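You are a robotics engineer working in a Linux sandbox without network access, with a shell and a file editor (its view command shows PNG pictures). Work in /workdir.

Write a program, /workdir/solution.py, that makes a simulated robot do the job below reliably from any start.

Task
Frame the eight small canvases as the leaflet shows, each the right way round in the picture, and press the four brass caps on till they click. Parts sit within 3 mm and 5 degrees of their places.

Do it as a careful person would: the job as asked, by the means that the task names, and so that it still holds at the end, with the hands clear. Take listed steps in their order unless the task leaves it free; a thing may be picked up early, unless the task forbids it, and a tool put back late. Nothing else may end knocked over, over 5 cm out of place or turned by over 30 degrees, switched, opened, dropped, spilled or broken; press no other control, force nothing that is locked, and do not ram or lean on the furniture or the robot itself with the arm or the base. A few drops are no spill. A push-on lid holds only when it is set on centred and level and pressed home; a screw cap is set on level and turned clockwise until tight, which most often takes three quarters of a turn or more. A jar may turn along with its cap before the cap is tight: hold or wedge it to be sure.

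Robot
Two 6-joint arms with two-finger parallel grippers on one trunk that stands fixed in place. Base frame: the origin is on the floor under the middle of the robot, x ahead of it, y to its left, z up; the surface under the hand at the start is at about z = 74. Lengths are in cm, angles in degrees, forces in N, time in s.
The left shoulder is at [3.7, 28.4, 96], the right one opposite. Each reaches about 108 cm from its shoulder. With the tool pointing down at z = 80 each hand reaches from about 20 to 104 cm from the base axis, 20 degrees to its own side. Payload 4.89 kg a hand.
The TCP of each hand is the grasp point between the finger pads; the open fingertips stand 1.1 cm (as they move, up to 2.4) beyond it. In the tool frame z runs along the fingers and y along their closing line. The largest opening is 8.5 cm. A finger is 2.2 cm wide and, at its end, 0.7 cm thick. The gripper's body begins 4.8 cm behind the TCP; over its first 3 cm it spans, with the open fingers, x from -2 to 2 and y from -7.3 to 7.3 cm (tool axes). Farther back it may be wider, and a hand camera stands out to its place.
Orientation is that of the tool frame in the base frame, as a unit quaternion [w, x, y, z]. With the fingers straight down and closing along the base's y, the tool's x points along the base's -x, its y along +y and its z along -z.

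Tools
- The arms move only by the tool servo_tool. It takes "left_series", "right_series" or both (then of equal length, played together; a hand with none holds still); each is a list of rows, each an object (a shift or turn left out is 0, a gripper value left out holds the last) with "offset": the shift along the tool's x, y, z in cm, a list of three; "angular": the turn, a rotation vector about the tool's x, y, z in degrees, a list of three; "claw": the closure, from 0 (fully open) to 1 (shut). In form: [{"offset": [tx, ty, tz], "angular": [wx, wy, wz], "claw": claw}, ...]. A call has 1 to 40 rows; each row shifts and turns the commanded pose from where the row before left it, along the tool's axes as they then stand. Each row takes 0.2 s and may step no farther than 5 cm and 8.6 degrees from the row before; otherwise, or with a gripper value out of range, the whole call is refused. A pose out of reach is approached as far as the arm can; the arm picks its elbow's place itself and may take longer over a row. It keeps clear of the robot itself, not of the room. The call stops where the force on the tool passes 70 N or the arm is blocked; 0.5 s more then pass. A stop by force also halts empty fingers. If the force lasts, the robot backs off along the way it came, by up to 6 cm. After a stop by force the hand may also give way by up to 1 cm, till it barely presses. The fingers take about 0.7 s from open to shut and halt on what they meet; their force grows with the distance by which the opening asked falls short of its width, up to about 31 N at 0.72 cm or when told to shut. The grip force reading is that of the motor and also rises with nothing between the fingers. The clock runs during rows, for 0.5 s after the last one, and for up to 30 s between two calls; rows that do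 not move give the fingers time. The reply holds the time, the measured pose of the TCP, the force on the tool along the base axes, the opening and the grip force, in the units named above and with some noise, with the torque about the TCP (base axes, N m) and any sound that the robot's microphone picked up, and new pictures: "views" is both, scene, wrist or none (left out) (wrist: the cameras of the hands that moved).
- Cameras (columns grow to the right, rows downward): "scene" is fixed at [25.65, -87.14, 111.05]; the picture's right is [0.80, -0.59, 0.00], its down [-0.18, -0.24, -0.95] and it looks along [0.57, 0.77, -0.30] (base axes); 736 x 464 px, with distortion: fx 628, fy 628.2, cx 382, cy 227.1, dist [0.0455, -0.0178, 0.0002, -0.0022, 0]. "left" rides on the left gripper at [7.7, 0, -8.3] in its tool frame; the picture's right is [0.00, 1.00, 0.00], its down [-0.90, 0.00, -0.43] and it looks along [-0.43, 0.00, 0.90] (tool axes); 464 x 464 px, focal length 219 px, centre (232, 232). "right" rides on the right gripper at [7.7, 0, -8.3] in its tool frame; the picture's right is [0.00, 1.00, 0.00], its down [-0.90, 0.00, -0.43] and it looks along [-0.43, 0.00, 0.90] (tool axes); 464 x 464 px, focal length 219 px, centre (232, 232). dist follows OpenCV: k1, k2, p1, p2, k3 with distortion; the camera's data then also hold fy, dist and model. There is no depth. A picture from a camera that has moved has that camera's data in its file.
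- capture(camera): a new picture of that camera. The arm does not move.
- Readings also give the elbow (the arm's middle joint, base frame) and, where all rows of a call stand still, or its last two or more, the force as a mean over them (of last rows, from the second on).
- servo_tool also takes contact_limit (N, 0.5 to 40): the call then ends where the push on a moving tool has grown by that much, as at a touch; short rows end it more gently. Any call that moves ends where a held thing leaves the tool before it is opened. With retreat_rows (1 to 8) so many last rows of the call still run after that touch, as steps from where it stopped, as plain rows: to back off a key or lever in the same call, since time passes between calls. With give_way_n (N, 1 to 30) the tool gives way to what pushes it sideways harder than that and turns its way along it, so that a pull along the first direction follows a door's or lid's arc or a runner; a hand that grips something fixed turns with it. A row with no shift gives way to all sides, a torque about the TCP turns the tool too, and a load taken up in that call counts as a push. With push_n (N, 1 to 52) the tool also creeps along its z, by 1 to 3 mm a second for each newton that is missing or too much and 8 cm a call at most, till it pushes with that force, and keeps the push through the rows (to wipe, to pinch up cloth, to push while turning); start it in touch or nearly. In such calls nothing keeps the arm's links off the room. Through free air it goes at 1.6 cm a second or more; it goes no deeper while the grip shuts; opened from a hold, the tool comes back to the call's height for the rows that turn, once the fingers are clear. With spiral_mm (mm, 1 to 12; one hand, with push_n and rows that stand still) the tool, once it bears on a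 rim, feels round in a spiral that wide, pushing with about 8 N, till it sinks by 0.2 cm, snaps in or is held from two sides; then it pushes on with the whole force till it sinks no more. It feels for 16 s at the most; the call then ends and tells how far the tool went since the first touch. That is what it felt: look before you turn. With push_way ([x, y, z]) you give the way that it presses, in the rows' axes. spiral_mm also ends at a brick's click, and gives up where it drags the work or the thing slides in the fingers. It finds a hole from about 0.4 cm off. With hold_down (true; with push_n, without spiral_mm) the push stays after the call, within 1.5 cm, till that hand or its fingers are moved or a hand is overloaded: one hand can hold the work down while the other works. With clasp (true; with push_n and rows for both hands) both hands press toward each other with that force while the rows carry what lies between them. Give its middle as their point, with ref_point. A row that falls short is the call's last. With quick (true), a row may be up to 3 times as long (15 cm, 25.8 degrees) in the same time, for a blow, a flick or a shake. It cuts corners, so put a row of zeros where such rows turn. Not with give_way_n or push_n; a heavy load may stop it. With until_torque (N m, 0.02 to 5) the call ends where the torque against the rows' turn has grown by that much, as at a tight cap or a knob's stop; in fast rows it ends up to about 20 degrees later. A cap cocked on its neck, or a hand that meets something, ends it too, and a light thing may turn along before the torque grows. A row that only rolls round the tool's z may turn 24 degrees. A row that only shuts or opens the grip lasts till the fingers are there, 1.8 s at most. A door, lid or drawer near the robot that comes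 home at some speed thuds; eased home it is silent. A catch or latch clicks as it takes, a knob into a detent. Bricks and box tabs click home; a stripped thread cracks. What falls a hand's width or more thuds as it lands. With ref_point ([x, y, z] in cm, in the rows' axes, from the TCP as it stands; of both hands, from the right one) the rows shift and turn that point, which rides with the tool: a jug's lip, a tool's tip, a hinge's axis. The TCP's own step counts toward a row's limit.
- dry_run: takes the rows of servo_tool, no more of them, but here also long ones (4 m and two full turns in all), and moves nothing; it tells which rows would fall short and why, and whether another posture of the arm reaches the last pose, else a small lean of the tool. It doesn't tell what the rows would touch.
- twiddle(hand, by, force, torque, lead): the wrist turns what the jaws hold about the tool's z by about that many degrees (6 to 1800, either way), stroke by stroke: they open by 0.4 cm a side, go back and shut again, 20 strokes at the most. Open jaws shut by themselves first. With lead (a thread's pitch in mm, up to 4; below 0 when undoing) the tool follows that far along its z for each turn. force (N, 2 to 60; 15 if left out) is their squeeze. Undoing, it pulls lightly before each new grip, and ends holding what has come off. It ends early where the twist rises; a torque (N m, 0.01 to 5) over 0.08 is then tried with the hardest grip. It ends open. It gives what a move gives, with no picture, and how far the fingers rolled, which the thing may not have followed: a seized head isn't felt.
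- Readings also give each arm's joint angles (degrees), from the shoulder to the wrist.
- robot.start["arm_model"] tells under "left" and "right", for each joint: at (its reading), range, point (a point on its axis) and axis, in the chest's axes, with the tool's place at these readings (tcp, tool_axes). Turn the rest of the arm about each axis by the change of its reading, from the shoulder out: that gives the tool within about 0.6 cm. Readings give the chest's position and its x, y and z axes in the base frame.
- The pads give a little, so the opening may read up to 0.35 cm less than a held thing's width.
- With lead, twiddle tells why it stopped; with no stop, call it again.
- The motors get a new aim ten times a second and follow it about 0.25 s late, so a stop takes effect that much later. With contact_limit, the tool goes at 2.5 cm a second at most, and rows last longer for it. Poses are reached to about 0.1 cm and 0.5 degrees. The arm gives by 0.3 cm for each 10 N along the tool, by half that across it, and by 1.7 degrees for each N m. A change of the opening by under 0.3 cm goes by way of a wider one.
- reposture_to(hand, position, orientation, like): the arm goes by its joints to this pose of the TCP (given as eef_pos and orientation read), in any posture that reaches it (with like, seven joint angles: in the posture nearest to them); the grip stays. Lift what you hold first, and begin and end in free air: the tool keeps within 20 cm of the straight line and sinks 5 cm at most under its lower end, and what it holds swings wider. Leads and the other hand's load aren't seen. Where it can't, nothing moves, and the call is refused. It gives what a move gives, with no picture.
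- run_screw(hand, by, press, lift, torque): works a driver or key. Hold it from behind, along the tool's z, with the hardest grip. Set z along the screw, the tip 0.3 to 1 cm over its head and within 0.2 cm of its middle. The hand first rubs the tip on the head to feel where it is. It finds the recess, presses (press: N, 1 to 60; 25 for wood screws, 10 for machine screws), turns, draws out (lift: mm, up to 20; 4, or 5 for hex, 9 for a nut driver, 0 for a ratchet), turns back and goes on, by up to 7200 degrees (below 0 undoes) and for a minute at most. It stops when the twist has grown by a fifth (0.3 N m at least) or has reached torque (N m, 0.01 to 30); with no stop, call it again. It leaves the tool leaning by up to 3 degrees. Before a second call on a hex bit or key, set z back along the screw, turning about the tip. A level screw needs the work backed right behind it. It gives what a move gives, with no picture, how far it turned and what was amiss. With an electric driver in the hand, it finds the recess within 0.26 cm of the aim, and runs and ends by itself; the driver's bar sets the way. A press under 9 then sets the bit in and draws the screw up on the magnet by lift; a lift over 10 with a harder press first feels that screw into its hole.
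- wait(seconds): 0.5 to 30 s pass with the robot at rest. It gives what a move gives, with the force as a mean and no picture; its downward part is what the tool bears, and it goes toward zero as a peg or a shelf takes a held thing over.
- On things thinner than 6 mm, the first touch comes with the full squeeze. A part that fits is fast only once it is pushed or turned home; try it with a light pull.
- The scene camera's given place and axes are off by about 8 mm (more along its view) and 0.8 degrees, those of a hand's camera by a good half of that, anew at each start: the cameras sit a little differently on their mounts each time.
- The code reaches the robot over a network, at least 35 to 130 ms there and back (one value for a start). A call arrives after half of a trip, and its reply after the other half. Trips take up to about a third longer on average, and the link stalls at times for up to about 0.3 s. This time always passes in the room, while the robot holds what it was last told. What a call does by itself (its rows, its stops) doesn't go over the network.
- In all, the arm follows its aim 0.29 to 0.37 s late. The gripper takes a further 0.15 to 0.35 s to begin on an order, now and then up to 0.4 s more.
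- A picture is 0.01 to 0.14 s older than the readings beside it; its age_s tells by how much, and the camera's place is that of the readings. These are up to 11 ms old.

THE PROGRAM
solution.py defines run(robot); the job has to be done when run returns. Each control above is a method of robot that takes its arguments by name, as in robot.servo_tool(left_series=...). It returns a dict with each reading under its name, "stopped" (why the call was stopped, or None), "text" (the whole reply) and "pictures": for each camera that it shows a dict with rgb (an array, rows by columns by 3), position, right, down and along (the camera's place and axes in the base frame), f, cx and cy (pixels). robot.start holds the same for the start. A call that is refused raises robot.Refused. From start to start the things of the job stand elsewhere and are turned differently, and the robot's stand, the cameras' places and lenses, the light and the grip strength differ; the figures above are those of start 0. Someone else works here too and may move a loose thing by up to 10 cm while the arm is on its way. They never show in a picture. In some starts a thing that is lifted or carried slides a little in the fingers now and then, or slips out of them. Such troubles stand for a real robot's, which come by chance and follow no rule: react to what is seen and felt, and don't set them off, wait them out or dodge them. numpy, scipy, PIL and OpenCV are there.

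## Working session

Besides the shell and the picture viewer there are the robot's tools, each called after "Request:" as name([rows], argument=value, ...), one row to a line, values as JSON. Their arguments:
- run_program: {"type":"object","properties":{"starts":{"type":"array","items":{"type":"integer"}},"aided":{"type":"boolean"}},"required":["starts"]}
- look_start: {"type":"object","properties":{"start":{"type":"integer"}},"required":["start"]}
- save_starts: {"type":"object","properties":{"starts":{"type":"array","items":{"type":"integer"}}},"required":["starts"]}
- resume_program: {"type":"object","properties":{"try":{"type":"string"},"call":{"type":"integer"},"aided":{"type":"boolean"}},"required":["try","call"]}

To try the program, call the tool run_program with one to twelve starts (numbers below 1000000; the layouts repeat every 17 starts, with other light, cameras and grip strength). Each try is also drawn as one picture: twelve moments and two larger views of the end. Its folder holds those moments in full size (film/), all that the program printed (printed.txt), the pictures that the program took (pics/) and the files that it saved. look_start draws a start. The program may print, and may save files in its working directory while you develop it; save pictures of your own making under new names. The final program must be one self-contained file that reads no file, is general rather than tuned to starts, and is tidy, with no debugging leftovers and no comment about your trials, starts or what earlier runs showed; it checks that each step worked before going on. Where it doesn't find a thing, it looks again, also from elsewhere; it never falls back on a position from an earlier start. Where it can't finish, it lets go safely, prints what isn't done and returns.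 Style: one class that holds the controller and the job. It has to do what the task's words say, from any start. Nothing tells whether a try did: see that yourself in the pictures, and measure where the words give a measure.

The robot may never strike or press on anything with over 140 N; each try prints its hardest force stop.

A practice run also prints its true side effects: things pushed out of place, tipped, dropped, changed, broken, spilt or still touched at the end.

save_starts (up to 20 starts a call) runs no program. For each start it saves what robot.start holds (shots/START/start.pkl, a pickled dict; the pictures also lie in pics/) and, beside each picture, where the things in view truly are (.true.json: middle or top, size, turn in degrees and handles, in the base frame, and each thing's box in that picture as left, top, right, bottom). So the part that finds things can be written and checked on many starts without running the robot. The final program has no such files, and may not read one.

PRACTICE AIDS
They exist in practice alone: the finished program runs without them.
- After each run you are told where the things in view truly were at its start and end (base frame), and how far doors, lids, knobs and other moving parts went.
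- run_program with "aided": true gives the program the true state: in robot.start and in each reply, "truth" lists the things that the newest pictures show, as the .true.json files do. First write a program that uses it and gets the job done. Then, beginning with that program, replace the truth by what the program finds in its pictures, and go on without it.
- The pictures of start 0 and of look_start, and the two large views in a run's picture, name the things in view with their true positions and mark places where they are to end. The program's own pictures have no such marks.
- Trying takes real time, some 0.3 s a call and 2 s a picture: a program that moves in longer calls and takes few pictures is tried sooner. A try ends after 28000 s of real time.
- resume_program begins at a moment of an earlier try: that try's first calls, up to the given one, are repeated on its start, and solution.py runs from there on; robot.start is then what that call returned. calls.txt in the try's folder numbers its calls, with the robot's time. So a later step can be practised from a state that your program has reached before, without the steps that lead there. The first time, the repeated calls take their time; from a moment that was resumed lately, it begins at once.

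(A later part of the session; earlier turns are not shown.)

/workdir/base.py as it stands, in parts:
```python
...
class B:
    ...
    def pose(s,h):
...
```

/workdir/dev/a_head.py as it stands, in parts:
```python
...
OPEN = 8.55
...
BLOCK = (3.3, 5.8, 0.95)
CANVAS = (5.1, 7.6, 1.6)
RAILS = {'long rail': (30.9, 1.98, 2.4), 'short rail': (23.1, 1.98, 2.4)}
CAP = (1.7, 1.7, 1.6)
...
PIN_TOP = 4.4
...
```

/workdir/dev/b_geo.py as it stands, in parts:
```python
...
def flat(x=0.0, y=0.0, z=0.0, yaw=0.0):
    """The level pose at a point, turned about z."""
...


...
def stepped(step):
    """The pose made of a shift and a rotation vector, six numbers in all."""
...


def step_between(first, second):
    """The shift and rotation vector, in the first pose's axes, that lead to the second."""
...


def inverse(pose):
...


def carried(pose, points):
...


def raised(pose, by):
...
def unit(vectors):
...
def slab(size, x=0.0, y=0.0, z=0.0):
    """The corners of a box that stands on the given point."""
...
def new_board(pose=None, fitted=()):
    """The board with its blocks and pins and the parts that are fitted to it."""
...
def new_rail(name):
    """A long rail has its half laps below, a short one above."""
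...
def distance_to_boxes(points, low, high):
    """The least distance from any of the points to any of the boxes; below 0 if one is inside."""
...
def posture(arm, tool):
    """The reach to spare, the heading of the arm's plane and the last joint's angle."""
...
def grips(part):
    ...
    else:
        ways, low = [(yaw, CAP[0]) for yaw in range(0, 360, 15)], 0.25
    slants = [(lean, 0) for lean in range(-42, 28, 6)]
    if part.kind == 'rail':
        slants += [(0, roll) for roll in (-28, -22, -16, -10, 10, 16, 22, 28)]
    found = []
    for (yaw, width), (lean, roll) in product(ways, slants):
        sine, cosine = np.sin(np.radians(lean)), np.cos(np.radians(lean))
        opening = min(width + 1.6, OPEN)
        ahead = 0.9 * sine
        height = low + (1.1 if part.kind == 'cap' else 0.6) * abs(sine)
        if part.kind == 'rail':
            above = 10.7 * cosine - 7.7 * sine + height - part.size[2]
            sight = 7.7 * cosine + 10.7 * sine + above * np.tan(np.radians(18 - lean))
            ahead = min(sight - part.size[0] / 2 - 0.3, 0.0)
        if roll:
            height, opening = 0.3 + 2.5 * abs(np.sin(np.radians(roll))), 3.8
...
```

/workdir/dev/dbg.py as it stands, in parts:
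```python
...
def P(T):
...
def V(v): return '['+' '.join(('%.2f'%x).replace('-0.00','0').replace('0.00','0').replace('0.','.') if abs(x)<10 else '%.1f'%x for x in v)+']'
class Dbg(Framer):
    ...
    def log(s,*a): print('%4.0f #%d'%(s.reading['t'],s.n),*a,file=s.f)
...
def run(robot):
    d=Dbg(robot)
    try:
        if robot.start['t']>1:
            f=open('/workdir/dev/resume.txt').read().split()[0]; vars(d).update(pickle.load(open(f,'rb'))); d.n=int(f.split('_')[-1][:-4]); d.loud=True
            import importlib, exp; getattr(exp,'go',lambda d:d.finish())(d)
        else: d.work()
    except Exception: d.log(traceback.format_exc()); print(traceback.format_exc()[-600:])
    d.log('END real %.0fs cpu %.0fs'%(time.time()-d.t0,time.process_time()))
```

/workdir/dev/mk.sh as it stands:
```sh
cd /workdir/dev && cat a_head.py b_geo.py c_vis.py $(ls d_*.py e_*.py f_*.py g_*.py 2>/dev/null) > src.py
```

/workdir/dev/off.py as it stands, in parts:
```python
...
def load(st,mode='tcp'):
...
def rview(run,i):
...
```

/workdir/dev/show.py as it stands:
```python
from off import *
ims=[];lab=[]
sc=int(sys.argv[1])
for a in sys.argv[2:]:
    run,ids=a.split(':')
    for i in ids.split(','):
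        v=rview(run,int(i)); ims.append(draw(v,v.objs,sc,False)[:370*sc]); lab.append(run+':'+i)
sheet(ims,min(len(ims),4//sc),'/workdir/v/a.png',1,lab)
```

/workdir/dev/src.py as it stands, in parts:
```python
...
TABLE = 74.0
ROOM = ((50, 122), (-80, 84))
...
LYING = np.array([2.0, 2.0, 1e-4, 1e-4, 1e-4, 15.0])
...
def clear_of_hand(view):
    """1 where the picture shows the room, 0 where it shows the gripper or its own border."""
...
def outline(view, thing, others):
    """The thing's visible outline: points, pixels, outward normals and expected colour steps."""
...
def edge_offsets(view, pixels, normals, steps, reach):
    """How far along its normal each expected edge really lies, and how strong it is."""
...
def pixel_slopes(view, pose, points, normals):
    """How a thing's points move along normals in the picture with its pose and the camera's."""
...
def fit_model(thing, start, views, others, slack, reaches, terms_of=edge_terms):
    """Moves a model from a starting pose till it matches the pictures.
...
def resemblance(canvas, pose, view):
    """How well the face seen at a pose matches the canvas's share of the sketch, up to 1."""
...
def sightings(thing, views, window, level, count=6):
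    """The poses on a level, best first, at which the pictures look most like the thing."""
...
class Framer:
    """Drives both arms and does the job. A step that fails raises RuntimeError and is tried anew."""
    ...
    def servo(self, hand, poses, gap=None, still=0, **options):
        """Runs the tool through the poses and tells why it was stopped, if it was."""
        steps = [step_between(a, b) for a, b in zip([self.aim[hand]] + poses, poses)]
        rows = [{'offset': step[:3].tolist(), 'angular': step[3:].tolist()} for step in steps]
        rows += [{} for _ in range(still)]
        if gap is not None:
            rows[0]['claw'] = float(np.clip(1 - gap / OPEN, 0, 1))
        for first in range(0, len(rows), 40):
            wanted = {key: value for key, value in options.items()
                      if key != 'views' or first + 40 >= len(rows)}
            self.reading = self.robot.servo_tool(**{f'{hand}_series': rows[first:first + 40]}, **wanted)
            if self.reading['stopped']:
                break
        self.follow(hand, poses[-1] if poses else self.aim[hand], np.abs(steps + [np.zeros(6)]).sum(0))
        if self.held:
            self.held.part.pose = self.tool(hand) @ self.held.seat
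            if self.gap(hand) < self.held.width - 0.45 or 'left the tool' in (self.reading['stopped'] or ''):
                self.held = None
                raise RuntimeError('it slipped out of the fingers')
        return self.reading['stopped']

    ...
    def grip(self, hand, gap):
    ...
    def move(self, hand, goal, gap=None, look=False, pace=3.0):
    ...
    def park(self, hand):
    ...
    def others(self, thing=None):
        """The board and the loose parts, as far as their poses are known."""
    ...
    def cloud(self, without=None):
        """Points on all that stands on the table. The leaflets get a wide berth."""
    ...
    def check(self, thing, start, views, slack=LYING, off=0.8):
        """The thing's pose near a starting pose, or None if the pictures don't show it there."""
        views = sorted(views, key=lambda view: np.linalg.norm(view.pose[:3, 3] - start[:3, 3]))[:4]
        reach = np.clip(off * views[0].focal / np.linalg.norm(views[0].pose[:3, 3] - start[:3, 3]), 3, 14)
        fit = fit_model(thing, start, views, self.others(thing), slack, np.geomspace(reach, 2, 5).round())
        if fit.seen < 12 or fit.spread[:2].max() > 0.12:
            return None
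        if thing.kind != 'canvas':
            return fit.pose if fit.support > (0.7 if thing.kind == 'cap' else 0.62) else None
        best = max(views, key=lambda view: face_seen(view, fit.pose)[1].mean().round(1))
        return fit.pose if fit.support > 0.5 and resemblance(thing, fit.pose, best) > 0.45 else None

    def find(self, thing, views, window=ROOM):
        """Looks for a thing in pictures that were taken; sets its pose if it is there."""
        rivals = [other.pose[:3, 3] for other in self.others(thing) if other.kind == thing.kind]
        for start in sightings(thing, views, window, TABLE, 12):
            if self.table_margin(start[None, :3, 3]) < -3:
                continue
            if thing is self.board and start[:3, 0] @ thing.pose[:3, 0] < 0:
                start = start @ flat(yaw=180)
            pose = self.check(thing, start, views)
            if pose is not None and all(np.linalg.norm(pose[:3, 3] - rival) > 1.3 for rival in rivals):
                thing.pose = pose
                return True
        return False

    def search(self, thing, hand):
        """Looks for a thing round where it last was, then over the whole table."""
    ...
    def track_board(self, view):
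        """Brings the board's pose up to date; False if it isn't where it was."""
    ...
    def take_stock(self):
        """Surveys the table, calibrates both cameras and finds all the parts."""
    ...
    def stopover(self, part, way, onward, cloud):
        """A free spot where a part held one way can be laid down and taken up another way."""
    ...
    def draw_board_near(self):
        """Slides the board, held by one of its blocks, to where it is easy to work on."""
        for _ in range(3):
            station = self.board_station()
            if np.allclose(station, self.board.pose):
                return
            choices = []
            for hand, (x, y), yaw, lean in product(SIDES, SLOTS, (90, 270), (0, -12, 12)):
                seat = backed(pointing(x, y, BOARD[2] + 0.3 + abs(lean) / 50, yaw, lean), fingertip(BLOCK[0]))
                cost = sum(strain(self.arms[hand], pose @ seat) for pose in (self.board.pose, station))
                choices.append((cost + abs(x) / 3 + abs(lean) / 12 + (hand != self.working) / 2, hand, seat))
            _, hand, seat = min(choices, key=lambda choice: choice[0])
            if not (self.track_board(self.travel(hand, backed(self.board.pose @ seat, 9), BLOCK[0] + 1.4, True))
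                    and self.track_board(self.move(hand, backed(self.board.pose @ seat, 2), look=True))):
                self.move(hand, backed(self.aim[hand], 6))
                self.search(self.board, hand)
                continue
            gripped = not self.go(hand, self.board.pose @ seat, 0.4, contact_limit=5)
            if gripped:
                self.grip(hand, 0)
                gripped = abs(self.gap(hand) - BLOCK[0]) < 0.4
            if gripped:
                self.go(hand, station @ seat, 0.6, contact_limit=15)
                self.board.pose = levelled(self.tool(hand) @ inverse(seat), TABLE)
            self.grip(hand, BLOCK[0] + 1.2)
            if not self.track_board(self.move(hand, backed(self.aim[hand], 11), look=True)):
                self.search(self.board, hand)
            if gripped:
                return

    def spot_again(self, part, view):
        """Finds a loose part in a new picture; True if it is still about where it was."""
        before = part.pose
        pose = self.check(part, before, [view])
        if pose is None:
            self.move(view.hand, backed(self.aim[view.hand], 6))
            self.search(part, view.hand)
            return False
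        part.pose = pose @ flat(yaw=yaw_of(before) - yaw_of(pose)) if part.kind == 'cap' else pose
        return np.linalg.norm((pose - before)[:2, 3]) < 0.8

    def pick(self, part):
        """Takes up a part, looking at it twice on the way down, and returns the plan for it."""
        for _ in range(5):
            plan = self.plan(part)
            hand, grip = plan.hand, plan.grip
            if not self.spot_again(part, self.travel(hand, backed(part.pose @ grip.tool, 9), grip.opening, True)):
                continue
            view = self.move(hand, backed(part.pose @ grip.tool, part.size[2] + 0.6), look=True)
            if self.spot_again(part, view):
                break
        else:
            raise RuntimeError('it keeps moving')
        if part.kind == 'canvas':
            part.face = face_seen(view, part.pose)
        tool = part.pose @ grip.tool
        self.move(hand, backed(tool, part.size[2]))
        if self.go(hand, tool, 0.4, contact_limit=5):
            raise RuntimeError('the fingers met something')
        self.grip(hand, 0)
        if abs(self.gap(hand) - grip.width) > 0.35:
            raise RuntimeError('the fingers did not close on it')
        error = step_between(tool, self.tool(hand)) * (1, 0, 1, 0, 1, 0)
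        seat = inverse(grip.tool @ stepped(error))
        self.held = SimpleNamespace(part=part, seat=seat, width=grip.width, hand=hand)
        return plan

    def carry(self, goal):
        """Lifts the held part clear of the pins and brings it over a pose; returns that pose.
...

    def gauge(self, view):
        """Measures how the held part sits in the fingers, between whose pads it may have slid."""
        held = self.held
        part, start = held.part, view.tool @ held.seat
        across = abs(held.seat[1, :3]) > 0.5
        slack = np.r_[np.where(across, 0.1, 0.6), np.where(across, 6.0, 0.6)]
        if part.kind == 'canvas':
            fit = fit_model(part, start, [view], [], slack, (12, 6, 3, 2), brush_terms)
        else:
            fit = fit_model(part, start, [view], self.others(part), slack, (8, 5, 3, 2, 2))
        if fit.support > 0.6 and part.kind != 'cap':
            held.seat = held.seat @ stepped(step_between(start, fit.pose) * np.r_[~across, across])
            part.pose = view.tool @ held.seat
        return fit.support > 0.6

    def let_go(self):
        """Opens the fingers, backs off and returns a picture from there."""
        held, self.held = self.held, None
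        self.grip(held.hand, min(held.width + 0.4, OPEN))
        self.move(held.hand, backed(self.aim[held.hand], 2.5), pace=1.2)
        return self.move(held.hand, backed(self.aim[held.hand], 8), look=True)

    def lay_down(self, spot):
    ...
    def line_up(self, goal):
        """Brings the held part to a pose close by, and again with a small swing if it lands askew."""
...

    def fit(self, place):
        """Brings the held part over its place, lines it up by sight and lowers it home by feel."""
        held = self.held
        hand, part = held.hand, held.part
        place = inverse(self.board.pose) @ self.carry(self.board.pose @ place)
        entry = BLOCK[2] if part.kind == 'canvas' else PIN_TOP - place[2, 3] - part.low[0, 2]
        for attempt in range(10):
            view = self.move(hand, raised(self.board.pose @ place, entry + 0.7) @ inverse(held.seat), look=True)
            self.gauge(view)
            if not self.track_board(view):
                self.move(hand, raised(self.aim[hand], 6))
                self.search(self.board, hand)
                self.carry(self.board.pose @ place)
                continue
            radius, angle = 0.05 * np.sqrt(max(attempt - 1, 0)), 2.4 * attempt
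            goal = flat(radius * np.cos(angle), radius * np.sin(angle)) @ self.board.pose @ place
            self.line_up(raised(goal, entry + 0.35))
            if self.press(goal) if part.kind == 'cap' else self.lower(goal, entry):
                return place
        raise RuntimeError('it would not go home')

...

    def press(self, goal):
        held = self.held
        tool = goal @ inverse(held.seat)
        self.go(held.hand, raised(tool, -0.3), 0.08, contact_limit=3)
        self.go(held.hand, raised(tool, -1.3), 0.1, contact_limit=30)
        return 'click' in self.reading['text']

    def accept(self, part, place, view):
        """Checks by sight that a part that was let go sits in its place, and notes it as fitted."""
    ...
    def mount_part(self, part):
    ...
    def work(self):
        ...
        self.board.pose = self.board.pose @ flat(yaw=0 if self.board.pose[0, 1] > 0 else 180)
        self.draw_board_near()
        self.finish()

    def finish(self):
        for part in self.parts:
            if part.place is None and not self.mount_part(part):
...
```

```bash
cd /workdir/runs; grep -h "stock;\|calib\|station" 012_*/log.txt | cut -c1-170; sed -n '/#223 ===== long/,$p' 012_start1/log.txt | cut -c1-200 | head; grep -h -A3 "SEARCH" 012_start10/log.txt 012_start5/log.txt| grep -v board | grep "SEARCH\|found" | cut -c1-150
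```

```text
  46 #19 calib right True [-.01 .05 .10 .33 .13 -.12] (81.33 -1.68 74.00 y91.82 t0.0) TRUE [81.3, -1.7] z74.0 y-88.0 t0
  72 #27 calib left True [-.33 .40 .56 -.29 .64 .43] (81.32 -1.67 74.00 y91.79 t0.0) TRUE [81.3, -1.7] z74.0 y-88.0 t0
  72 #27 stock; standing 121 missing []
  72 #27 station (81.32 -1.67 74.00 y-88.21 t0.0) -> (78.32 -3.67 74.00 y-88.21 t0.0)
  46 #19 calib right True [.16 -.26 .52 -.50 .18 -.28] (84.22 -4.02 74.00 y26.09 t0.0) TRUE [84.2, -4.0] z74.0 y-154.0 t0
  72 #27 calib left True [.34 -.39 -1.08 -.14 .03 .03] (84.21 -4.02 74.00 y25.92 t0.0) TRUE [84.2, -4.0] z74.0 y-154.0 t0
  72 #27 stock; standing 197 missing ['long rail']
  72 #27 station (84.21 -4.02 74.00 y-154.08 t0.0) -> (79.21 -4.02 74.00 y-178.08 t0.0)
  45 #19 calib right True [.02 -.11 -.61 -.53 .14 .51] (84.72 8.66 74.00 y99.83 t0.0) TRUE [84.7, 8.7] z74.0 y100.0 t0
  71 #27 calib left True [-.22 .13 -.17 -.22 -.32 -.12] (84.72 8.67 74.00 y99.84 t0.0) TRUE [84.7, 8.7] z74.0 y100.0 t0
  71 #27 stock; standing 211 missing []
  71 #27 station (84.72 8.67 74.00 y-80.16 t0.0) -> (77.72 5.67 74.00 y-88.16 t0.0)
  47 #19 calib right True [.14 -.05 -.08 .04 -.27 .41] (82.96 14.56 74.00 y88.45 t0.0) TRUE [83.0, 14.6] z74.0 y-92.0 t0
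  74 #27 calib left True [.40 .11 .01 -.53 .13 -.19] (82.96 14.56 74.00 y88.41 t0.0) TRUE [83.0, 14.6] z74.0 y-92.0 t0
  74 #27 stock; standing 129 missing []
  74 #27 station (82.96 14.56 74.00 y-91.59 t0.0) -> (76.96 10.56 74.00 y-87.59 t0.0)
  45 #19 calib right True [.06 .05 .32 -.01 .31 -.53] (84.51 -4.50 74.00 y163.25 t0.0) TRUE [84.5, -4.5] z74.0 y-17.0 t0
  72 #27 calib left True [.18 -.04 .57 -.18 -.41 -.39] (84.51 -4.50 74.00 y163.16 t0.0) TRUE [84.5, -4.5] z74.0 y-17.0 t0
  72 #27 stock; standing 176 missing []
  72 #27 station (84.51 -4.50 74.00 y-16.84 t0.0) -> (79.51 -3.50 74.00 y-0.84 t0.0)
 496 #223 ===== long rail
 496 #223 SEARCH long rail None 
 523 #235     fit  long rail v94 sup 0.35 n 650 d [-.73 .02 0 0 0 .99]
 523 #235     fit  long rail v95 sup 0.75 n 144 d [.35 .22 0 0 0 .59]
 523 #235 found long rail (80.32 -14.24 74.00 y8.59 t0.0) TRUE [80.5, -14.3] z75.1 y8.0 t0
 523 #235 RECOVER RuntimeError('no grip reaches it')
 523 #235 RECOVER RuntimeError('no grip reaches it')
 523 #235 RECOVER RuntimeError('no grip reaches it')
 523 #235 RECOVER RuntimeError('no grip reaches it')
 523 #235 RECOVER RuntimeError('no grip reaches it')
 221 #86 SEARCH yellow (65.65 30.88 74.00 y171.89 t0.0) TRUE [74.1, 29.6] z74.0 y152.0 t0
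 224 #88 found yellow (74.11 29.54 74.00 y152.30 t0.0) TRUE [74.1, 29.6] z74.0 y152.0 t0
 169 #57 SEARCH orange (90.87 44.04 74.00 y65.52 t0.0) TRUE [90.9, 44.0] z74.0 y65.0 t0
 173 #59 found orange (90.83 44.06 74.00 y65.22 t0.0) TRUE [90.9, 44.0] z74.0 y65.0 t0
 247 #95 SEARCH blue (80.16 51.47 74.00 y46.13 t0.0) TRUE [80.1, 51.5] z74.0 y46.0 t0
 251 #97 found blue (80.15 51.51 74.00 y46.15 t0.0) TRUE [80.1, 51.5] z74.0 y46.0 t0
 258 #100 SEARCH blue (80.16 51.47 74.00 y46.29 t0.0) TRUE [80.1, 51.5] z74.0 y46.0 t0
 262 #102 found blue (80.14 51.50 74.00 y46.15 t0.0) TRUE [80.1, 51.5] z74.0 y46.0 t0
 269 #105 SEARCH blue (80.16 51.46 74.00 y46.30 t0.0) TRUE [80.1, 51.5] z74.0 y46.0 t0
 273 #107 found blue (80.13 51.49 74.00 y46.18 t0.0) TRUE [80.1, 51.5] z74.0 y46.0 t0
 280 #110 SEARCH blue (80.15 51.50 74.00 y46.12 t0.0) TRUE [80.1, 51.5] z74.0 y46.0 t0
 284 #112 found blue (80.15 51.49 74.00 y46.21 t0.0) TRUE [80.1, 51.5] z74.0 y46.0 t0
 291 #115 SEARCH blue (80.18 51.48 74.00 y46.25 t0.0) TRUE [80.1, 51.5] z74.0 y46.0 t0
 295 #117 found blue (80.13 51.49 74.00 y46.18 t0.0) TRUE [80.1, 51.5] z74.0 y46.0 t0
 337 #137 SEARCH red (88.09 25.42 74.00 y17.09 t0.0) TRUE [88.1, 25.4] z74.0 y17.0 t0
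 341 #139 found red (88.07 25.43 74.00 y17.01 t0.0) TRUE [88.1, 25.4] z74.0 y17.0 t0
```

```bash
cd /workdir/runs; for s in 1 5; do sed -n '/station/,/=====/p' 012_start$s/log.txt | cut -c1-200; done; grep -h "sup 0.[0-5]" 012_start5/log.txt | head -12 | cut -c1-120; cd ../dev; python3 - <<'E'
from off import *
from dbg import P,V
import glob
F=Framer.__new__(Framer); vars(F).update(pickle.load(open('/workdir/runs/012_start1/stock.pkl','rb')))
vs=[rview('012s1',i) for i in range(10)]
for v in vs: v.pose=v.given@F.mount[v.hand]; v.clear=clear_of_hand(v)
t=new_rail('long rail')
for s in sightings(t,vs,ROOM,TABLE,4):
    f=fit_model(t,s,vs[5:],[],LYING,(6,4,3,2,2)); print(P(s),P(f.pose),f.support)
E
python3 show.py 1 012s5:$(grep -m1 -B2 "SEARCH blue" ../runs/012_start5/log.txt | grep -o ' v[0-9]*' | tail -1 | cut -c3-),$(grep -m1 -B2 "SEARCH orange" ../runs/012_start5/log.txt | grep -o ' v[0-9]*' | tail -1 | cut -c3-),23,24
```

```text
  72 #27 station (84.21 -4.02 74.00 y-154.08 t0.0) -> (79.21 -4.02 74.00 y-178.08 t0.0)
 116 #31   servo  err [0 0 0 0 0 0] F [1.54 1.49 1.42] T [-.02 -.05 .04] gap 3.36
 118 #32   servo c15 left -0.04 err [-.06 -.05 .04 -.24 -.25 -1.48] F [1.90 0 1.10] T [-.05 -.21 .67] gap 3.59
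 122 #34   servo left -0.10 err [-.08 .04 .10 .33 -.16 1.29] F [-.40 .22 .47] T [-.02 0 -.02] gap 4.5
 122 #34     fit  board v24 sup 0.37 n 496 d [-.17 -.03 0 0 0 2.66]
 122 #34     fit  board v24 sup 1.00 n 500 d [-.25 -.17 0 0 0 4.43]
 122 #34 ===== purple
  72 #27 station (84.51 -4.50 74.00 y-16.84 t0.0) -> (79.51 -3.50 74.00 y-0.84 t0.0)
 115 #31   servo  err [0 0 0 0 0 0] F [.45 -.24 .35] T [-.20 -.20 .01] gap 3.38
 117 #32   servo c15 left 0.68 err [-.02 4.71 -.68 -.32 0 12.2] F [-1.00 -.50 1.30] T [-.01 .03 0] gap 0.0 TOUCH
 120 #34     fit  board v24 sup 1.00 n 479 d [.01 -.06 0 0 0 -.35]
 120 #34 ===== purple
 168 #56     fit  orange v31 sup 0.48 n 140 d [0 -.01 0 0 0 -.16]
 244 #93     fit  blue v43 sup 0.59 n 140 d [0 -.03 0 0 0 -.38]
 246 #94     fit  blue v44 sup 0.30 n 140 d [.02 0 0 0 0 .13]
 251 #97     fit  blue v46 sup 0.58 n 280 d [.01 .03 0 0 0 6.15]
 257 #99     fit  blue v48 sup 0.42 n 140 d [.02 .01 0 0 0 -.04]
 262 #102     fit  blue v49 sup 0.59 n 280 d [0 .03 0 0 0 6.15]
 266 #103     fit  blue v51 sup 0.58 n 140 d [-.01 -.03 0 0 0 .15]
 268 #104     fit  blue v52 sup 0.44 n 140 d [.03 0 0 0 0 -.07]
 273 #107     fit  blue v54 sup 0.59 n 280 d [0 .04 0 0 0 6.18]
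 279 #109     fit  blue v56 sup 0.32 n 140 d [.02 -.04 0 0 0 .11]
 289 #114     fit  blue v60 sup 0.38 n 140 d [.02 0 0 0 0 -.09]
 295 #117     fit  blue v62 sup 0.57 n 280 d [-.03 .04 0 0 0 6.18]
(86.00 -24.50 74.00 y0.00 t0.0) (86.41 -24.60 74.00 y-0.94 t0.0) 0.9336340444411579
(86.00 -29.50 74.00 y176.00 t0.0) (86.78 -29.58 74.00 y176.93 t0.0) 0.34903381642512077
(74.50 -48.50 74.00 y132.00 t0.0) (75.16 -49.27 74.00 y133.23 t0.0) 0.4052996170308628
(80.50 -37.50 74.00 y2.00 t0.0) (80.41 -37.56 74.00 y1.74 t0.0) 0.3973105695534444
```

View /workdir/v/a.png

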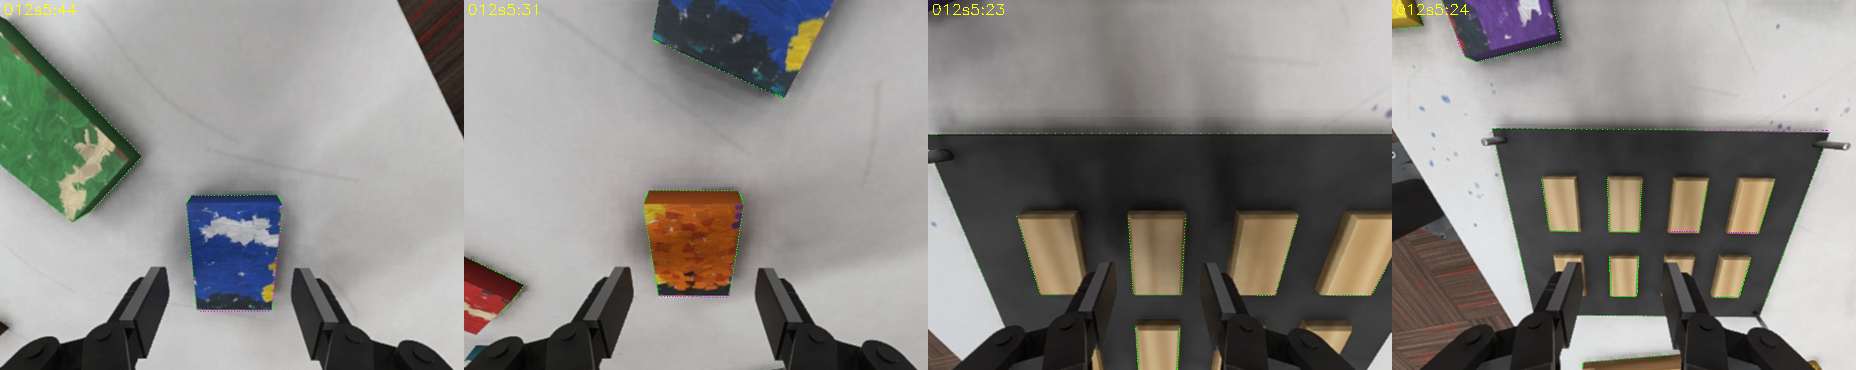

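```bash
cd /workdir/dev; cat > t_bev.py <<'E'
from off import *
import glob
A=[];Y=[]
for run in ('012s0','012s1','012s3','012s5','012s10'):
    for i in range(25,62):
        v=rview(run,i); c=carried(v.tool,(0,0,4))
        if v.hp: continue
        for t in v.objs:
            if t.kind!='canvas' or t.pose[2,3]>74.01 or np.linalg.norm(t.pose[:3,3]-c)>9: continue
            f=fit_model(t,t.pose,[v],[],LYING/8,(4,3,2))
            if f.support<.4 or f.seen<100: continue
            t.pose=f.pose; P,px,n,st=outline(v,t,[]); off,s=edge_offsets(v,px,n,st,3); L=carried(inverse(t.pose),P); S=pixel_slopes(v,t.pose,P,n)
            top=L[:,2]>1.59; bot=L[:,2]<.01; ex=(abs(L[:,0])>2.54)*np.sign(L[:,0]); ey=(abs(L[:,1])>3.79)*np.sign(L[:,1]); lat=S[:,0]*ex+S[:,1]*ey
            J=np.c_[S[:,0]*ex*top,S[:,1]*ey*top,S[:,2]*top,lat*~top]; N=S[:,[0,1,5]]; m=(s>.08)&(abs(off)<2.8)
            Pj=np.eye(m.sum())-N[m]@np.linalg.pinv(N[m]); A.append(Pj@J[m]); Y.append(Pj@off[m])
A=np.concatenate(A);Y=np.concatenate(Y);w=np.ones(len(Y))
for k in range(5):
    x=np.linalg.lstsq(A*w[:,None],Y*w,rcond=None)[0]; r=Y-A@x; w=1/(1+(r/.7)**2)
print('top dx, top dy, top dz, bottom lat',x,len(Y),np.median(abs(Y)),np.median(abs(r)))
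E
python3 t_bev.py
```

```text
top dx, top dy, top dz, bottom lat [-0.014 -0.013 -0.067 -0.03 ] 9740 0.4233483647445191 0.11612518920455323
```

```bash
cd /workdir/dev; sed -i "s/CANVAS = (5.1, 7.6, 1.6)/CANVAS = (5.06, 7.56, 1.53)/" a_head.py; sh mk.sh; cat > t_bev2.py <<'E'
from off import *
import glob
for name in RAILS:
  A=[];Y=[]
  for run,ids in (('012s0',(63,64,68,69)),('012s1',(77,78)),('012s3',(77,78,79,80)),('012s5',(92,93,98,99,102,103))):
    F=pickle.load(open('/workdir/runs/%s/stock.pkl'%run.replace('s','_start'),'rb')); 
    for t in F['parts'][8:12]:
        if t.name!=name or t.pose is None: continue
        m=new_rail(name); m.pose=t.pose; vs=[]
        for i in list(range(5,16))+list(ids):
            v=rview(run,i); v.pose=v.given@F['mount'][v.hand]; v.clear=clear_of_hand(v)
            if i<20 or any(o.name==name and np.linalg.norm((o.pose-t.pose)[:3,3])<.3 for o in v.objs): vs.append(v)
        oth=[o for o in rview(run,22).objs if np.linalg.norm((o.pose-t.pose)[:3,3])>.5]
        m.pose=fit_model(m,t.pose,vs,oth,LYING/8,(3,2)).pose; JJ=[];NN=[];OO=[]
        for v in vs:
            P,px,n,st=outline(v,m,oth)
            if not len(P): continue
            off,s=edge_offsets(v,px,n,st,3); L=carried(inverse(m.pose),P); S=pixel_slopes(v,m.pose,P,n)
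            ex=(abs(L[:,0])>m.size[0]/2-.01)*np.sign(L[:,0]); ey=(abs(L[:,1])>.98)*np.sign(L[:,1]); k=(s>.05)&(abs(off)<2.8)
            JJ.append(np.c_[S[:,0]*ex,S[:,1]*ey,S[:,2]*(L[:,2]>2.39),S[:,2]*(abs(L[:,2]-1.2)<.01),np.ones(len(S))][k]); NN.append(S[k][:,[0,1,5]]); OO.append(off[k])
        J,N,O=map(np.concatenate,(JJ,NN,OO)); pi=np.linalg.pinv(N); A.append(J-N@(pi@J)); Y.append(O-N@(pi@O))
  A=np.concatenate(A);Y=np.concatenate(Y);w=np.ones(len(Y))
  for k in range(5):
    x=np.linalg.lstsq(A*w[:,None],Y*w,rcond=None)[0]; r=Y-A@x; w=1/(1+(r/.7)**2)
  print(name,'half len, half width, top, lap, px',x,len(Y),np.median(abs(Y)),np.median(abs(r)))
E
python3 t_bev2.py
```

```text
long rail half len, half width, top, lap, px [-0.025 -0.009 -0.095 -0.1    0.05 ] 9170 0.35488484882065274 0.24641610579121773
short rail half len, half width, top, lap, px [-0.062 -0.057 -0.064  0.001  0.332] 9922 0.3859084484891907 0.2156813686418198
```

```bash
cd /workdir/dev; python3 - <<'E'
s=open('a_head.py').read()
s=s.replace("(30.9, 1.98, 2.4), 'short rail': (23.1, 1.98, 2.4)","(30.86, 1.96, 2.33), 'short rail': (23.06, 1.96, 2.33)")
open('a_head.py','w').write(s)
s=open('b_geo.py').read()
s=s.replace("opening = min(width + 1.6, OPEN)","opening = min(width + 1.0, OPEN)")
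open('b_geo.py','w').write(s)
s=open('d_ctl.py').read()
s=s.replace('''        return fit.pose if fit.support > 0.5 and resemblance(thing, fit.pose, best) > 0.45 else None''','''        right, reversed_ = (resemblance(thing, fit.pose @ flat(yaw=turn), best) for turn in (0, 180))
        return fit.pose if fit.support > 0.45 and right > max(0.45, reversed_ + 0.15) else None''')
s=s.replace('''            pose = self.check(thing, start, views)
            if pose is not None and all(np.linalg.norm(pose[:3, 3] - rival) > 1.3 for rival in rivals):
                thing.pose = pose
                return True
''','''            if any(distance_to_boxes(carried(inverse(rival.pose), start[None, :3, 3]), *slab(rival.size)[[[0], [7]]]) < 0.5
                   for rival in rivals):
                continue
            for shift in (0, 1.5, -1.5) if thing.kind == 'rail' else (0,):
                pose = self.check(thing, start @ flat(shift), views)
                if pose is not None:
                    thing.pose = pose
                    return True
''')
s=s.replace("rivals = [other.pose[:3, 3] for other in self.others(thing) if other.kind == thing.kind]","rivals = [other for other in self.others(thing) if other.kind in (thing.kind, 'board')]")
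open('d_ctl.py','w').write(s)
s=open('e_job.py').read()
s=s.replace("BOARD[2] + 0.3 + abs(lean) / 50","BOARD[2] + 0.12 + abs(lean) / 50")
s=s.replace('''            if gripped:
                return

    def spot_again''','''
    def spot_again''')
s=s.replace("self.held = SimpleNamespace(part=part, seat=seat, width=grip.width, hand=hand)","self.held = SimpleNamespace(part=part, seat=seat, width=grip.width, style=grip.style, hand=hand)")
a=s.index('    def gauge('); b=s.index('    def let_go(')
s=s[:a]+'''    def gauge(self, view):
        """Measures how the held part sits in the fingers, between whose pads it may have slid."""
        held = self.held
        part, start = held.part, view.tool @ held.seat
        across = abs(held.seat[1, :3]) > 0.5
        sliding = np.r_[~across, across]
        if part.kind == 'canvas':
            fit = fit_model(part, start, [view], [], np.where(sliding, (0.6, 0.6, 0.6, 6, 6, 6), 0.2),
                            (12, 6, 3, 2), brush_terms)
            fit.pose = start @ stepped(step_between(start, fit.pose) * sliding)
        else:
            firm, slid = (fit_model(part, start, [view], self.others(part), slack, reaches) for slack, reaches
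                          in zip(IN_HAND[part.kind], ((6, 4, 3, 2, 2), (20, 14, 10, 6, 4, 2, 2))))
            fit = slid if slid.support > firm.support + 0.1 else firm
        if fit.support > 0.6:
            held.seat = inverse(view.tool) @ fit.pose
            part.pose = fit.pose
        return fit.support > 0.6

'''+s[b:]
a=s.index('    def fit('); b=s.index('    def press(')
s=s[:a]+'''    def take_aim(self, place, height):
        """Measures the held part and the board in one picture; False if the board has moved.

        A rail or cap is held a little outside the frame for it, where it hides no edge.
        """
        held = self.held
        tool = raised(self.board.pose @ place, height) @ inverse(held.seat)
        outward = self.board.pose[:3, :2] @ unit(place[:2, 3])
        tools = [flat(*(out * outward)) @ tool for out in (3.5, 2.5) if held.part.kind != 'canvas']
        view = self.move(held.hand, next((pose for pose in tools if posture(self.arms[held.hand], pose)[0] > 0.3),
                                         tool), look=True)
        self.gauge(view)
        return self.track_board(view)

    def fit(self, place):
        """Brings the held part over its place, lines it up by sight and lowers it home by feel."""
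        held = self.held
        hand, part = held.hand, held.part
        place = inverse(self.board.pose) @ self.carry(self.board.pose @ place)
        entry = BLOCK[2] if part.kind == 'canvas' else PIN_TOP - place[2, 3] - part.low[0, 2]
        for attempt in range(8):
            if not self.take_aim(place, entry + 0.8 + part.low[0, 2]):
                self.move(hand, raised(self.aim[hand], 6))
                self.search(self.board, hand)
                self.carry(self.board.pose @ place)
                continue
            radius, angle = 0.05 * np.sqrt(max(attempt - 1, 0)), 2.4 * attempt
            goal = flat(radius * np.cos(angle), radius * np.sin(angle)) @ self.board.pose @ place
            self.move(hand, raised(goal, entry + 0.8 + part.low[0, 2]) @ inverse(held.seat))
            self.line_up(raised(goal, entry + 0.4))
            if self.press(goal) if part.kind == 'cap' else self.lower(goal, entry):
                return place
            self.move(hand, raised(goal, entry + 0.8 + part.low[0, 2]) @ inverse(held.seat), pace=0.5)
        raise RuntimeError('it would not go home')

    def lower(self, goal, entry):
        """Lowers the held part over its block or pins; True if it got to the bottom.

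        A rail whose end rests on a pin pushes back too little to stop the hand, but twists it.
        """
        held = self.held
        tool = goal @ inverse(held.seat)
        if self.go(held.hand, raised(tool, entry - 0.5), 0.09, contact_limit=4):
            return False
        if held.part.kind == 'rail' and abs(self.reading[f'{held.hand}_torque'] @ tool[:3, 1]) > 0.19:
            return False
        self.go(held.hand, raised(tool, -0.5), 0.2, contact_limit=5)
        return held.part.pose[2, 3] - goal[2, 3] < 0.4

'''+s[b:]
s=s.replace('''        if self.held:
            raise RuntimeError('still holding')
        if hand and''','''        if self.held:
            way = (hand, self.held.style)
            self.lay_down(self.stopover(self.held.part, way, {way: (0.0, None)}, self.cloud(self.held.part)))
        if hand and''')
open('e_job.py','w').write(s)
s=open('a_head.py').read()
s=s.replace("FREE = ","""IN_HAND = {'rail': np.array([[0.5, 0.1, 1e-4, 1e-4, 1e-4, 0.6], [0.8, 0.1, 0.6, 1e-4, 6.0, 0.6]]),
           'cap': np.array([[0.1, 0.1, 1e-4, 1e-4, 1e-4, 1e-4], [0.3, 0.3, 0.3, 1e-4, 1e-4, 1e-4]])}
FREE = """)
open('a_head.py','w').write(s)
E
sh mk.sh; cat > exp.py <<'E'
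from src import *
from dbg import V,P
def go(d):
    d.board=new_board(d.board.pose,[p for p in d.parts if p.place is not None])
    for k in range(8,12):
        o=d.parts[k]; n=new_rail(o.name); n.pose,n.place=o.pose,o.place; d.parts[k]=n
    part=next(p for p in d.parts if p.place is None)
    plan=d.pick(part); held=d.held; hand=held.hand
    place=inverse(d.board.pose)@d.carry(d.board.pose@plan.place); entry=PIN_TOP-place[2,3]-part.low[0,2]; hi=entry+.8+part.low[0,2]
    end=np.sign(carried(inverse(held.seat),(5,0,0))[0])*(part.size[0]/2-1)
    for dx,near,far in [(0,0,0),(0,0,.1),(0,0,-.1),(0,.1,0),(0,-.1,0),(.1,0,0),(-.1,0,0),(0,0,.2),(0,0,-.2),(0,.2,0),(0,-.2,0),(.2,0,0),(-.2,0,0),(0,0,.3),(0,0,-.3),(0,0,0)]:
        d.take_aim(place,hi); ideal=d.board.pose@place
        goal=ideal@flat(dx,(near+far)/2,0,np.degrees((near-far)/(2*end)))
        d.move(hand,raised(goal,hi)@inverse(held.seat)); d.line_up(raised(goal,entry+.4))
        def errs(): 
            e=carried(inverse(ideal)@part.pose,[(end,0,part.low[0,2]),(-end,0,part.low[0,2])]); return 'dx %.2f near %.2f far %.2f z %.2f %.2f'%(e[0,0]-end,e[0,1],e[1,1],*(e[:,2]-entry-part.low[0,2]))
        pre=errs(); tool=goal@inverse(held.seat)
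        r=d.go(hand,raised(tool,entry-.5),.09,contact_limit=4)
        d.log('EXP',dx,near,far,'|',pre,'|',errs(),'STOP' if r else '','Tp %.2f'%(d.reading[hand+'_torque']@tool[:3,1]),'Tz %.2f'%d.reading[hand+'_torque'][2],'F',V(d.reading[hand+'_wrist_force']@ideal[:3,:3]))
        d.move(hand,raised(goal,hi)@inverse(held.seat),pace=.5)
    place=d.fit(plan.place); d.accept(part,place,d.let_go())
    d.finish()
E
ls ../runs/012_start5/state_*; echo /workdir/runs/012_start5/state_247.pkl > resume.txt; python3 -c "import exp"; sed -n '247p' ../runs/012_start5/calls.txt
```

```text
../runs/012_start5/state_134.pkl
../runs/012_start5/state_168.pkl
../runs/012_start5/state_183.pkl
../runs/012_start5/state_197.pkl
../runs/012_start5/state_211.pkl
../runs/012_start5/state_233.pkl
../runs/012_start5/state_247.pkl
../runs/012_start5/state_34.pkl
../runs/012_start5/state_52.pkl
../runs/012_start5/state_76.pkl
../runs/012_start5/state_91.pkl
247 562.7 s servo_tool
```

Request:
resume_program(try="012_start5", call=247, aided=true)

```text
start 5: the program ran to its end; ended at 826 s after 156 calls; force stops 1, the hardest at 70 N; side effects: none; picture: runs/013_start5/film.png
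truly, at the start (base frame, cm): backing board middle [84.5, -4.5, 76.2], turned -17.0 degrees; blue mini canvas middle [80.1, 51.5, 74.8], turned 46.0 degrees; yellow mini canvas middle [65.3, 21.8, 74.8], turned -99.0 degrees; orange mini canvas middle [90.9, 44.0, 74.8], turned 65.0 degrees; purple mini canvas middle [75.4, 18.0, 74.8], turned -92.0 degrees; teal mini canvas middle [99.0, 16.9, 74.8], turned -116.0 degrees; green mini canvas middle [68.4, 49.6, 74.8], turned 87.0 degrees; brown mini canvas middle [68.4, 31.8, 74.8], turned 73.0 degrees; red mini canvas middle [88.1, 25.4, 74.8], turned 17.0 degrees; long frame rail middle [84.6, -52.6, 75.2], turned -174.0 degrees; long frame rail middle [83.8, -26.7, 75.2], turned -5.0 degrees; short frame rail middle [81.7, -33.7, 75.2], turned -6.0 degrees; short frame rail middle [76.1, -43.7, 75.2], turned -1.0 degrees; corner cap middle [96.1, -38.9, 74.8], turned -122.0 degrees; corner cap middle [97.4, -34.6, 74.8], turned -68.0 degrees; corner cap middle [104.8, -32.7, 74.8], turned 104.0 degrees
truly, at the end (base frame, cm): backing board middle [83.8, -4.3, 76.2], turned -15.0 degrees; blue mini canvas middle [80.1, 51.3, 74.8], turned 47.0 degrees; yellow mini canvas middle [65.3, 21.9, 74.8], turned -99.0 degrees; orange mini canvas middle [88.3, 0.8, 76.5], turned -14.0 degrees; purple mini canvas middle [94.1, -2.9, 76.4], turned -14.0 degrees; teal mini canvas middle [72.3, -8.2, 76.8], turned -11.0 degrees; green mini canvas middle [68.4, 49.6, 74.8], turned 87.0 degrees; brown mini canvas middle [66.2, 32.7, 74.8], turned 70.0 degrees; red mini canvas middle [92.1, -10.1, 77.2], turned -17.0 degrees; long frame rail middle [84.6, -52.7, 75.2], turned -174.0 degrees; long frame rail middle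 [87.2, 8.1, 75.5], turned -15.0 degrees; short frame rail middle [81.7, -33.7, 75.2], turned -6.0 degrees; short frame rail middle [81.6, -2.3, 78.7], turned 31.0 degrees; corner cap middle [96.1, -38.9, 74.8], turned -122.0 degrees; corner cap middle [97.4, -34.6, 74.8], turned -68.0 degrees; corner cap middle [104.8, -32.7, 74.8], turned 104.0 degrees
workdir/dev/exp.py", line 21, in go
    place=d.fit(plan.place); d.accept(part,place,d.let_go())
  File "/workdir/dev/src.py", line 1215, in fit
    self.search(self.board, hand)
    ~~~~~~~~~~~^^^^^^^^^^^^^^^^^^
  File "/workdir/dev/dbg.py", line 51, in search
    s.log('SEARCH',t.name,P(t.pose),s.truth(t)); r=super().search(t,*a); s.log('found',t.name,P(t.pose),s.truth(t)); return r
                                                   ~~~~~~~~~~~~~~^^^^^^
  File "/workdir/dev/src.py", line 911, in search
    raise RuntimeError('it is nowhere to be seen')
RuntimeError: it is nowhere to be seen
```

```bash
cd /workdir/dev; python3 - <<'E'
s=open('dbg.py').read()
a=s.index("        if robot.start['t']>1:"); b=s.index("    except Exception: d.log")
s=s[:a]+"        import exp; getattr(exp,'go',lambda d:d.work())(d)\n"+s[b:]
s=s.replace("print(traceback.format_exc()[-600:])","print(traceback.format_exc()[-200:])")
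open('dbg.py','w').write(s)
s=open('e_job.py').read()
s=s.replace('''        self.draw_board_near()
        self.finish()

    def finish(self):
''','''        self.draw_board_near()
''')
open('e_job.py','w').write(s)
E
sh mk.sh; cat > exp.py <<'E'
from src import *
from dbg import V,P
def trial(d,part,offs):
    plan=d.pick(part); held=d.held; hand=held.hand
    place=inverse(d.board.pose)@d.carry(d.board.pose@plan.place); entry=PIN_TOP-place[2,3]-part.low[0,2]; hi=entry+.8+part.low[0,2]
    end=np.sign(carried(inverse(held.seat),(5,0,0))[0])*(part.size[0]/2-1)
    for dx,near,far in offs:
        d.take_aim(place,hi); ideal=d.board.pose@place
        goal=ideal@flat(dx,(near+far)/2,0,np.degrees((near-far)/(2*end)))
        d.move(hand,raised(goal,hi)@inverse(held.seat)); d.line_up(raised(goal,entry+.4))
        def errs(): 
            e=carried(inverse(ideal)@part.pose,[(end,0,part.low[0,2]),(-end,0,part.low[0,2])]); return '%.2f %.2f %.2f z %.2f %.2f'%(e[0,0]-end,e[0,1],e[1,1],*(e[:,2]-entry-part.low[0,2]))
        tool=goal@inverse(held.seat)
        r=d.go(hand,raised(tool,entry-.5),.09,contact_limit=4)
        d.log('EXP',dx,near,far,'|',errs(),'STOP' if r else '','Tp %.2f'%(d.reading[hand+'_torque']@tool[:3,1]),'Tz %.2f'%d.reading[hand+'_torque'][2],'F',V(d.reading[hand+'_wrist_force']@ideal[:3,:3]))
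        d.move(hand,raised(goal,hi)@inverse(held.seat),pace=.5)
    place=d.fit(plan.place); d.accept(part,place,d.let_go())
def cap(d,part):
    plan=d.pick(part); held=d.held; hand=held.hand
    place=inverse(d.board.pose)@d.carry(d.board.pose@plan.place); entry=PIN_TOP-place[2,3]
    d.take_aim(place,entry+.8); goal=d.board.pose@place; tool=goal@inverse(held.seat)
    d.move(hand,raised(tool,entry+.8)); d.move(hand,raised(tool,entry+.3))
    for k,z in enumerate(np.arange(entry,-1.4,-.15)):
        d.servo(hand,[raised(tool,z)],still=3); F=d.reading[hand+'_mean force']
        d.log('CAP cmd %.2f'%z,V(step_between(goal,part.pose)[:3]),'F',V(F))
        if F[2]>33: break
    d.accept(part,place,d.let_go())
def go(d):
    d.take_stock(); d.board.pose = d.board.pose @ flat(yaw=0 if d.board.pose[0, 1] > 0 else 180); d.draw_board_near()
    A=[(0,0,0),(0,0,.1),(0,0,-.1),(0,.1,0),(0,-.1,0),(.1,0,0),(-.1,0,0),(0,0,.2),(0,0,-.2),(0,.2,0),(0,-.2,0),(.2,0,0),(-.2,0,0)]
    for k in range(8,12):
        if (k==8 and d.board.pose[1,3]<0) or (k==10 and d.board.pose[1,3]>=0): trial(d,d.parts[k],A)
        else: d.mount_part(d.parts[k])
    for k in range(12,16): d.log('=====cap'); cap(d,d.parts[k])
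    d.park(d.working)
E
python3 -c "import exp"
```

```text
(no output)
```

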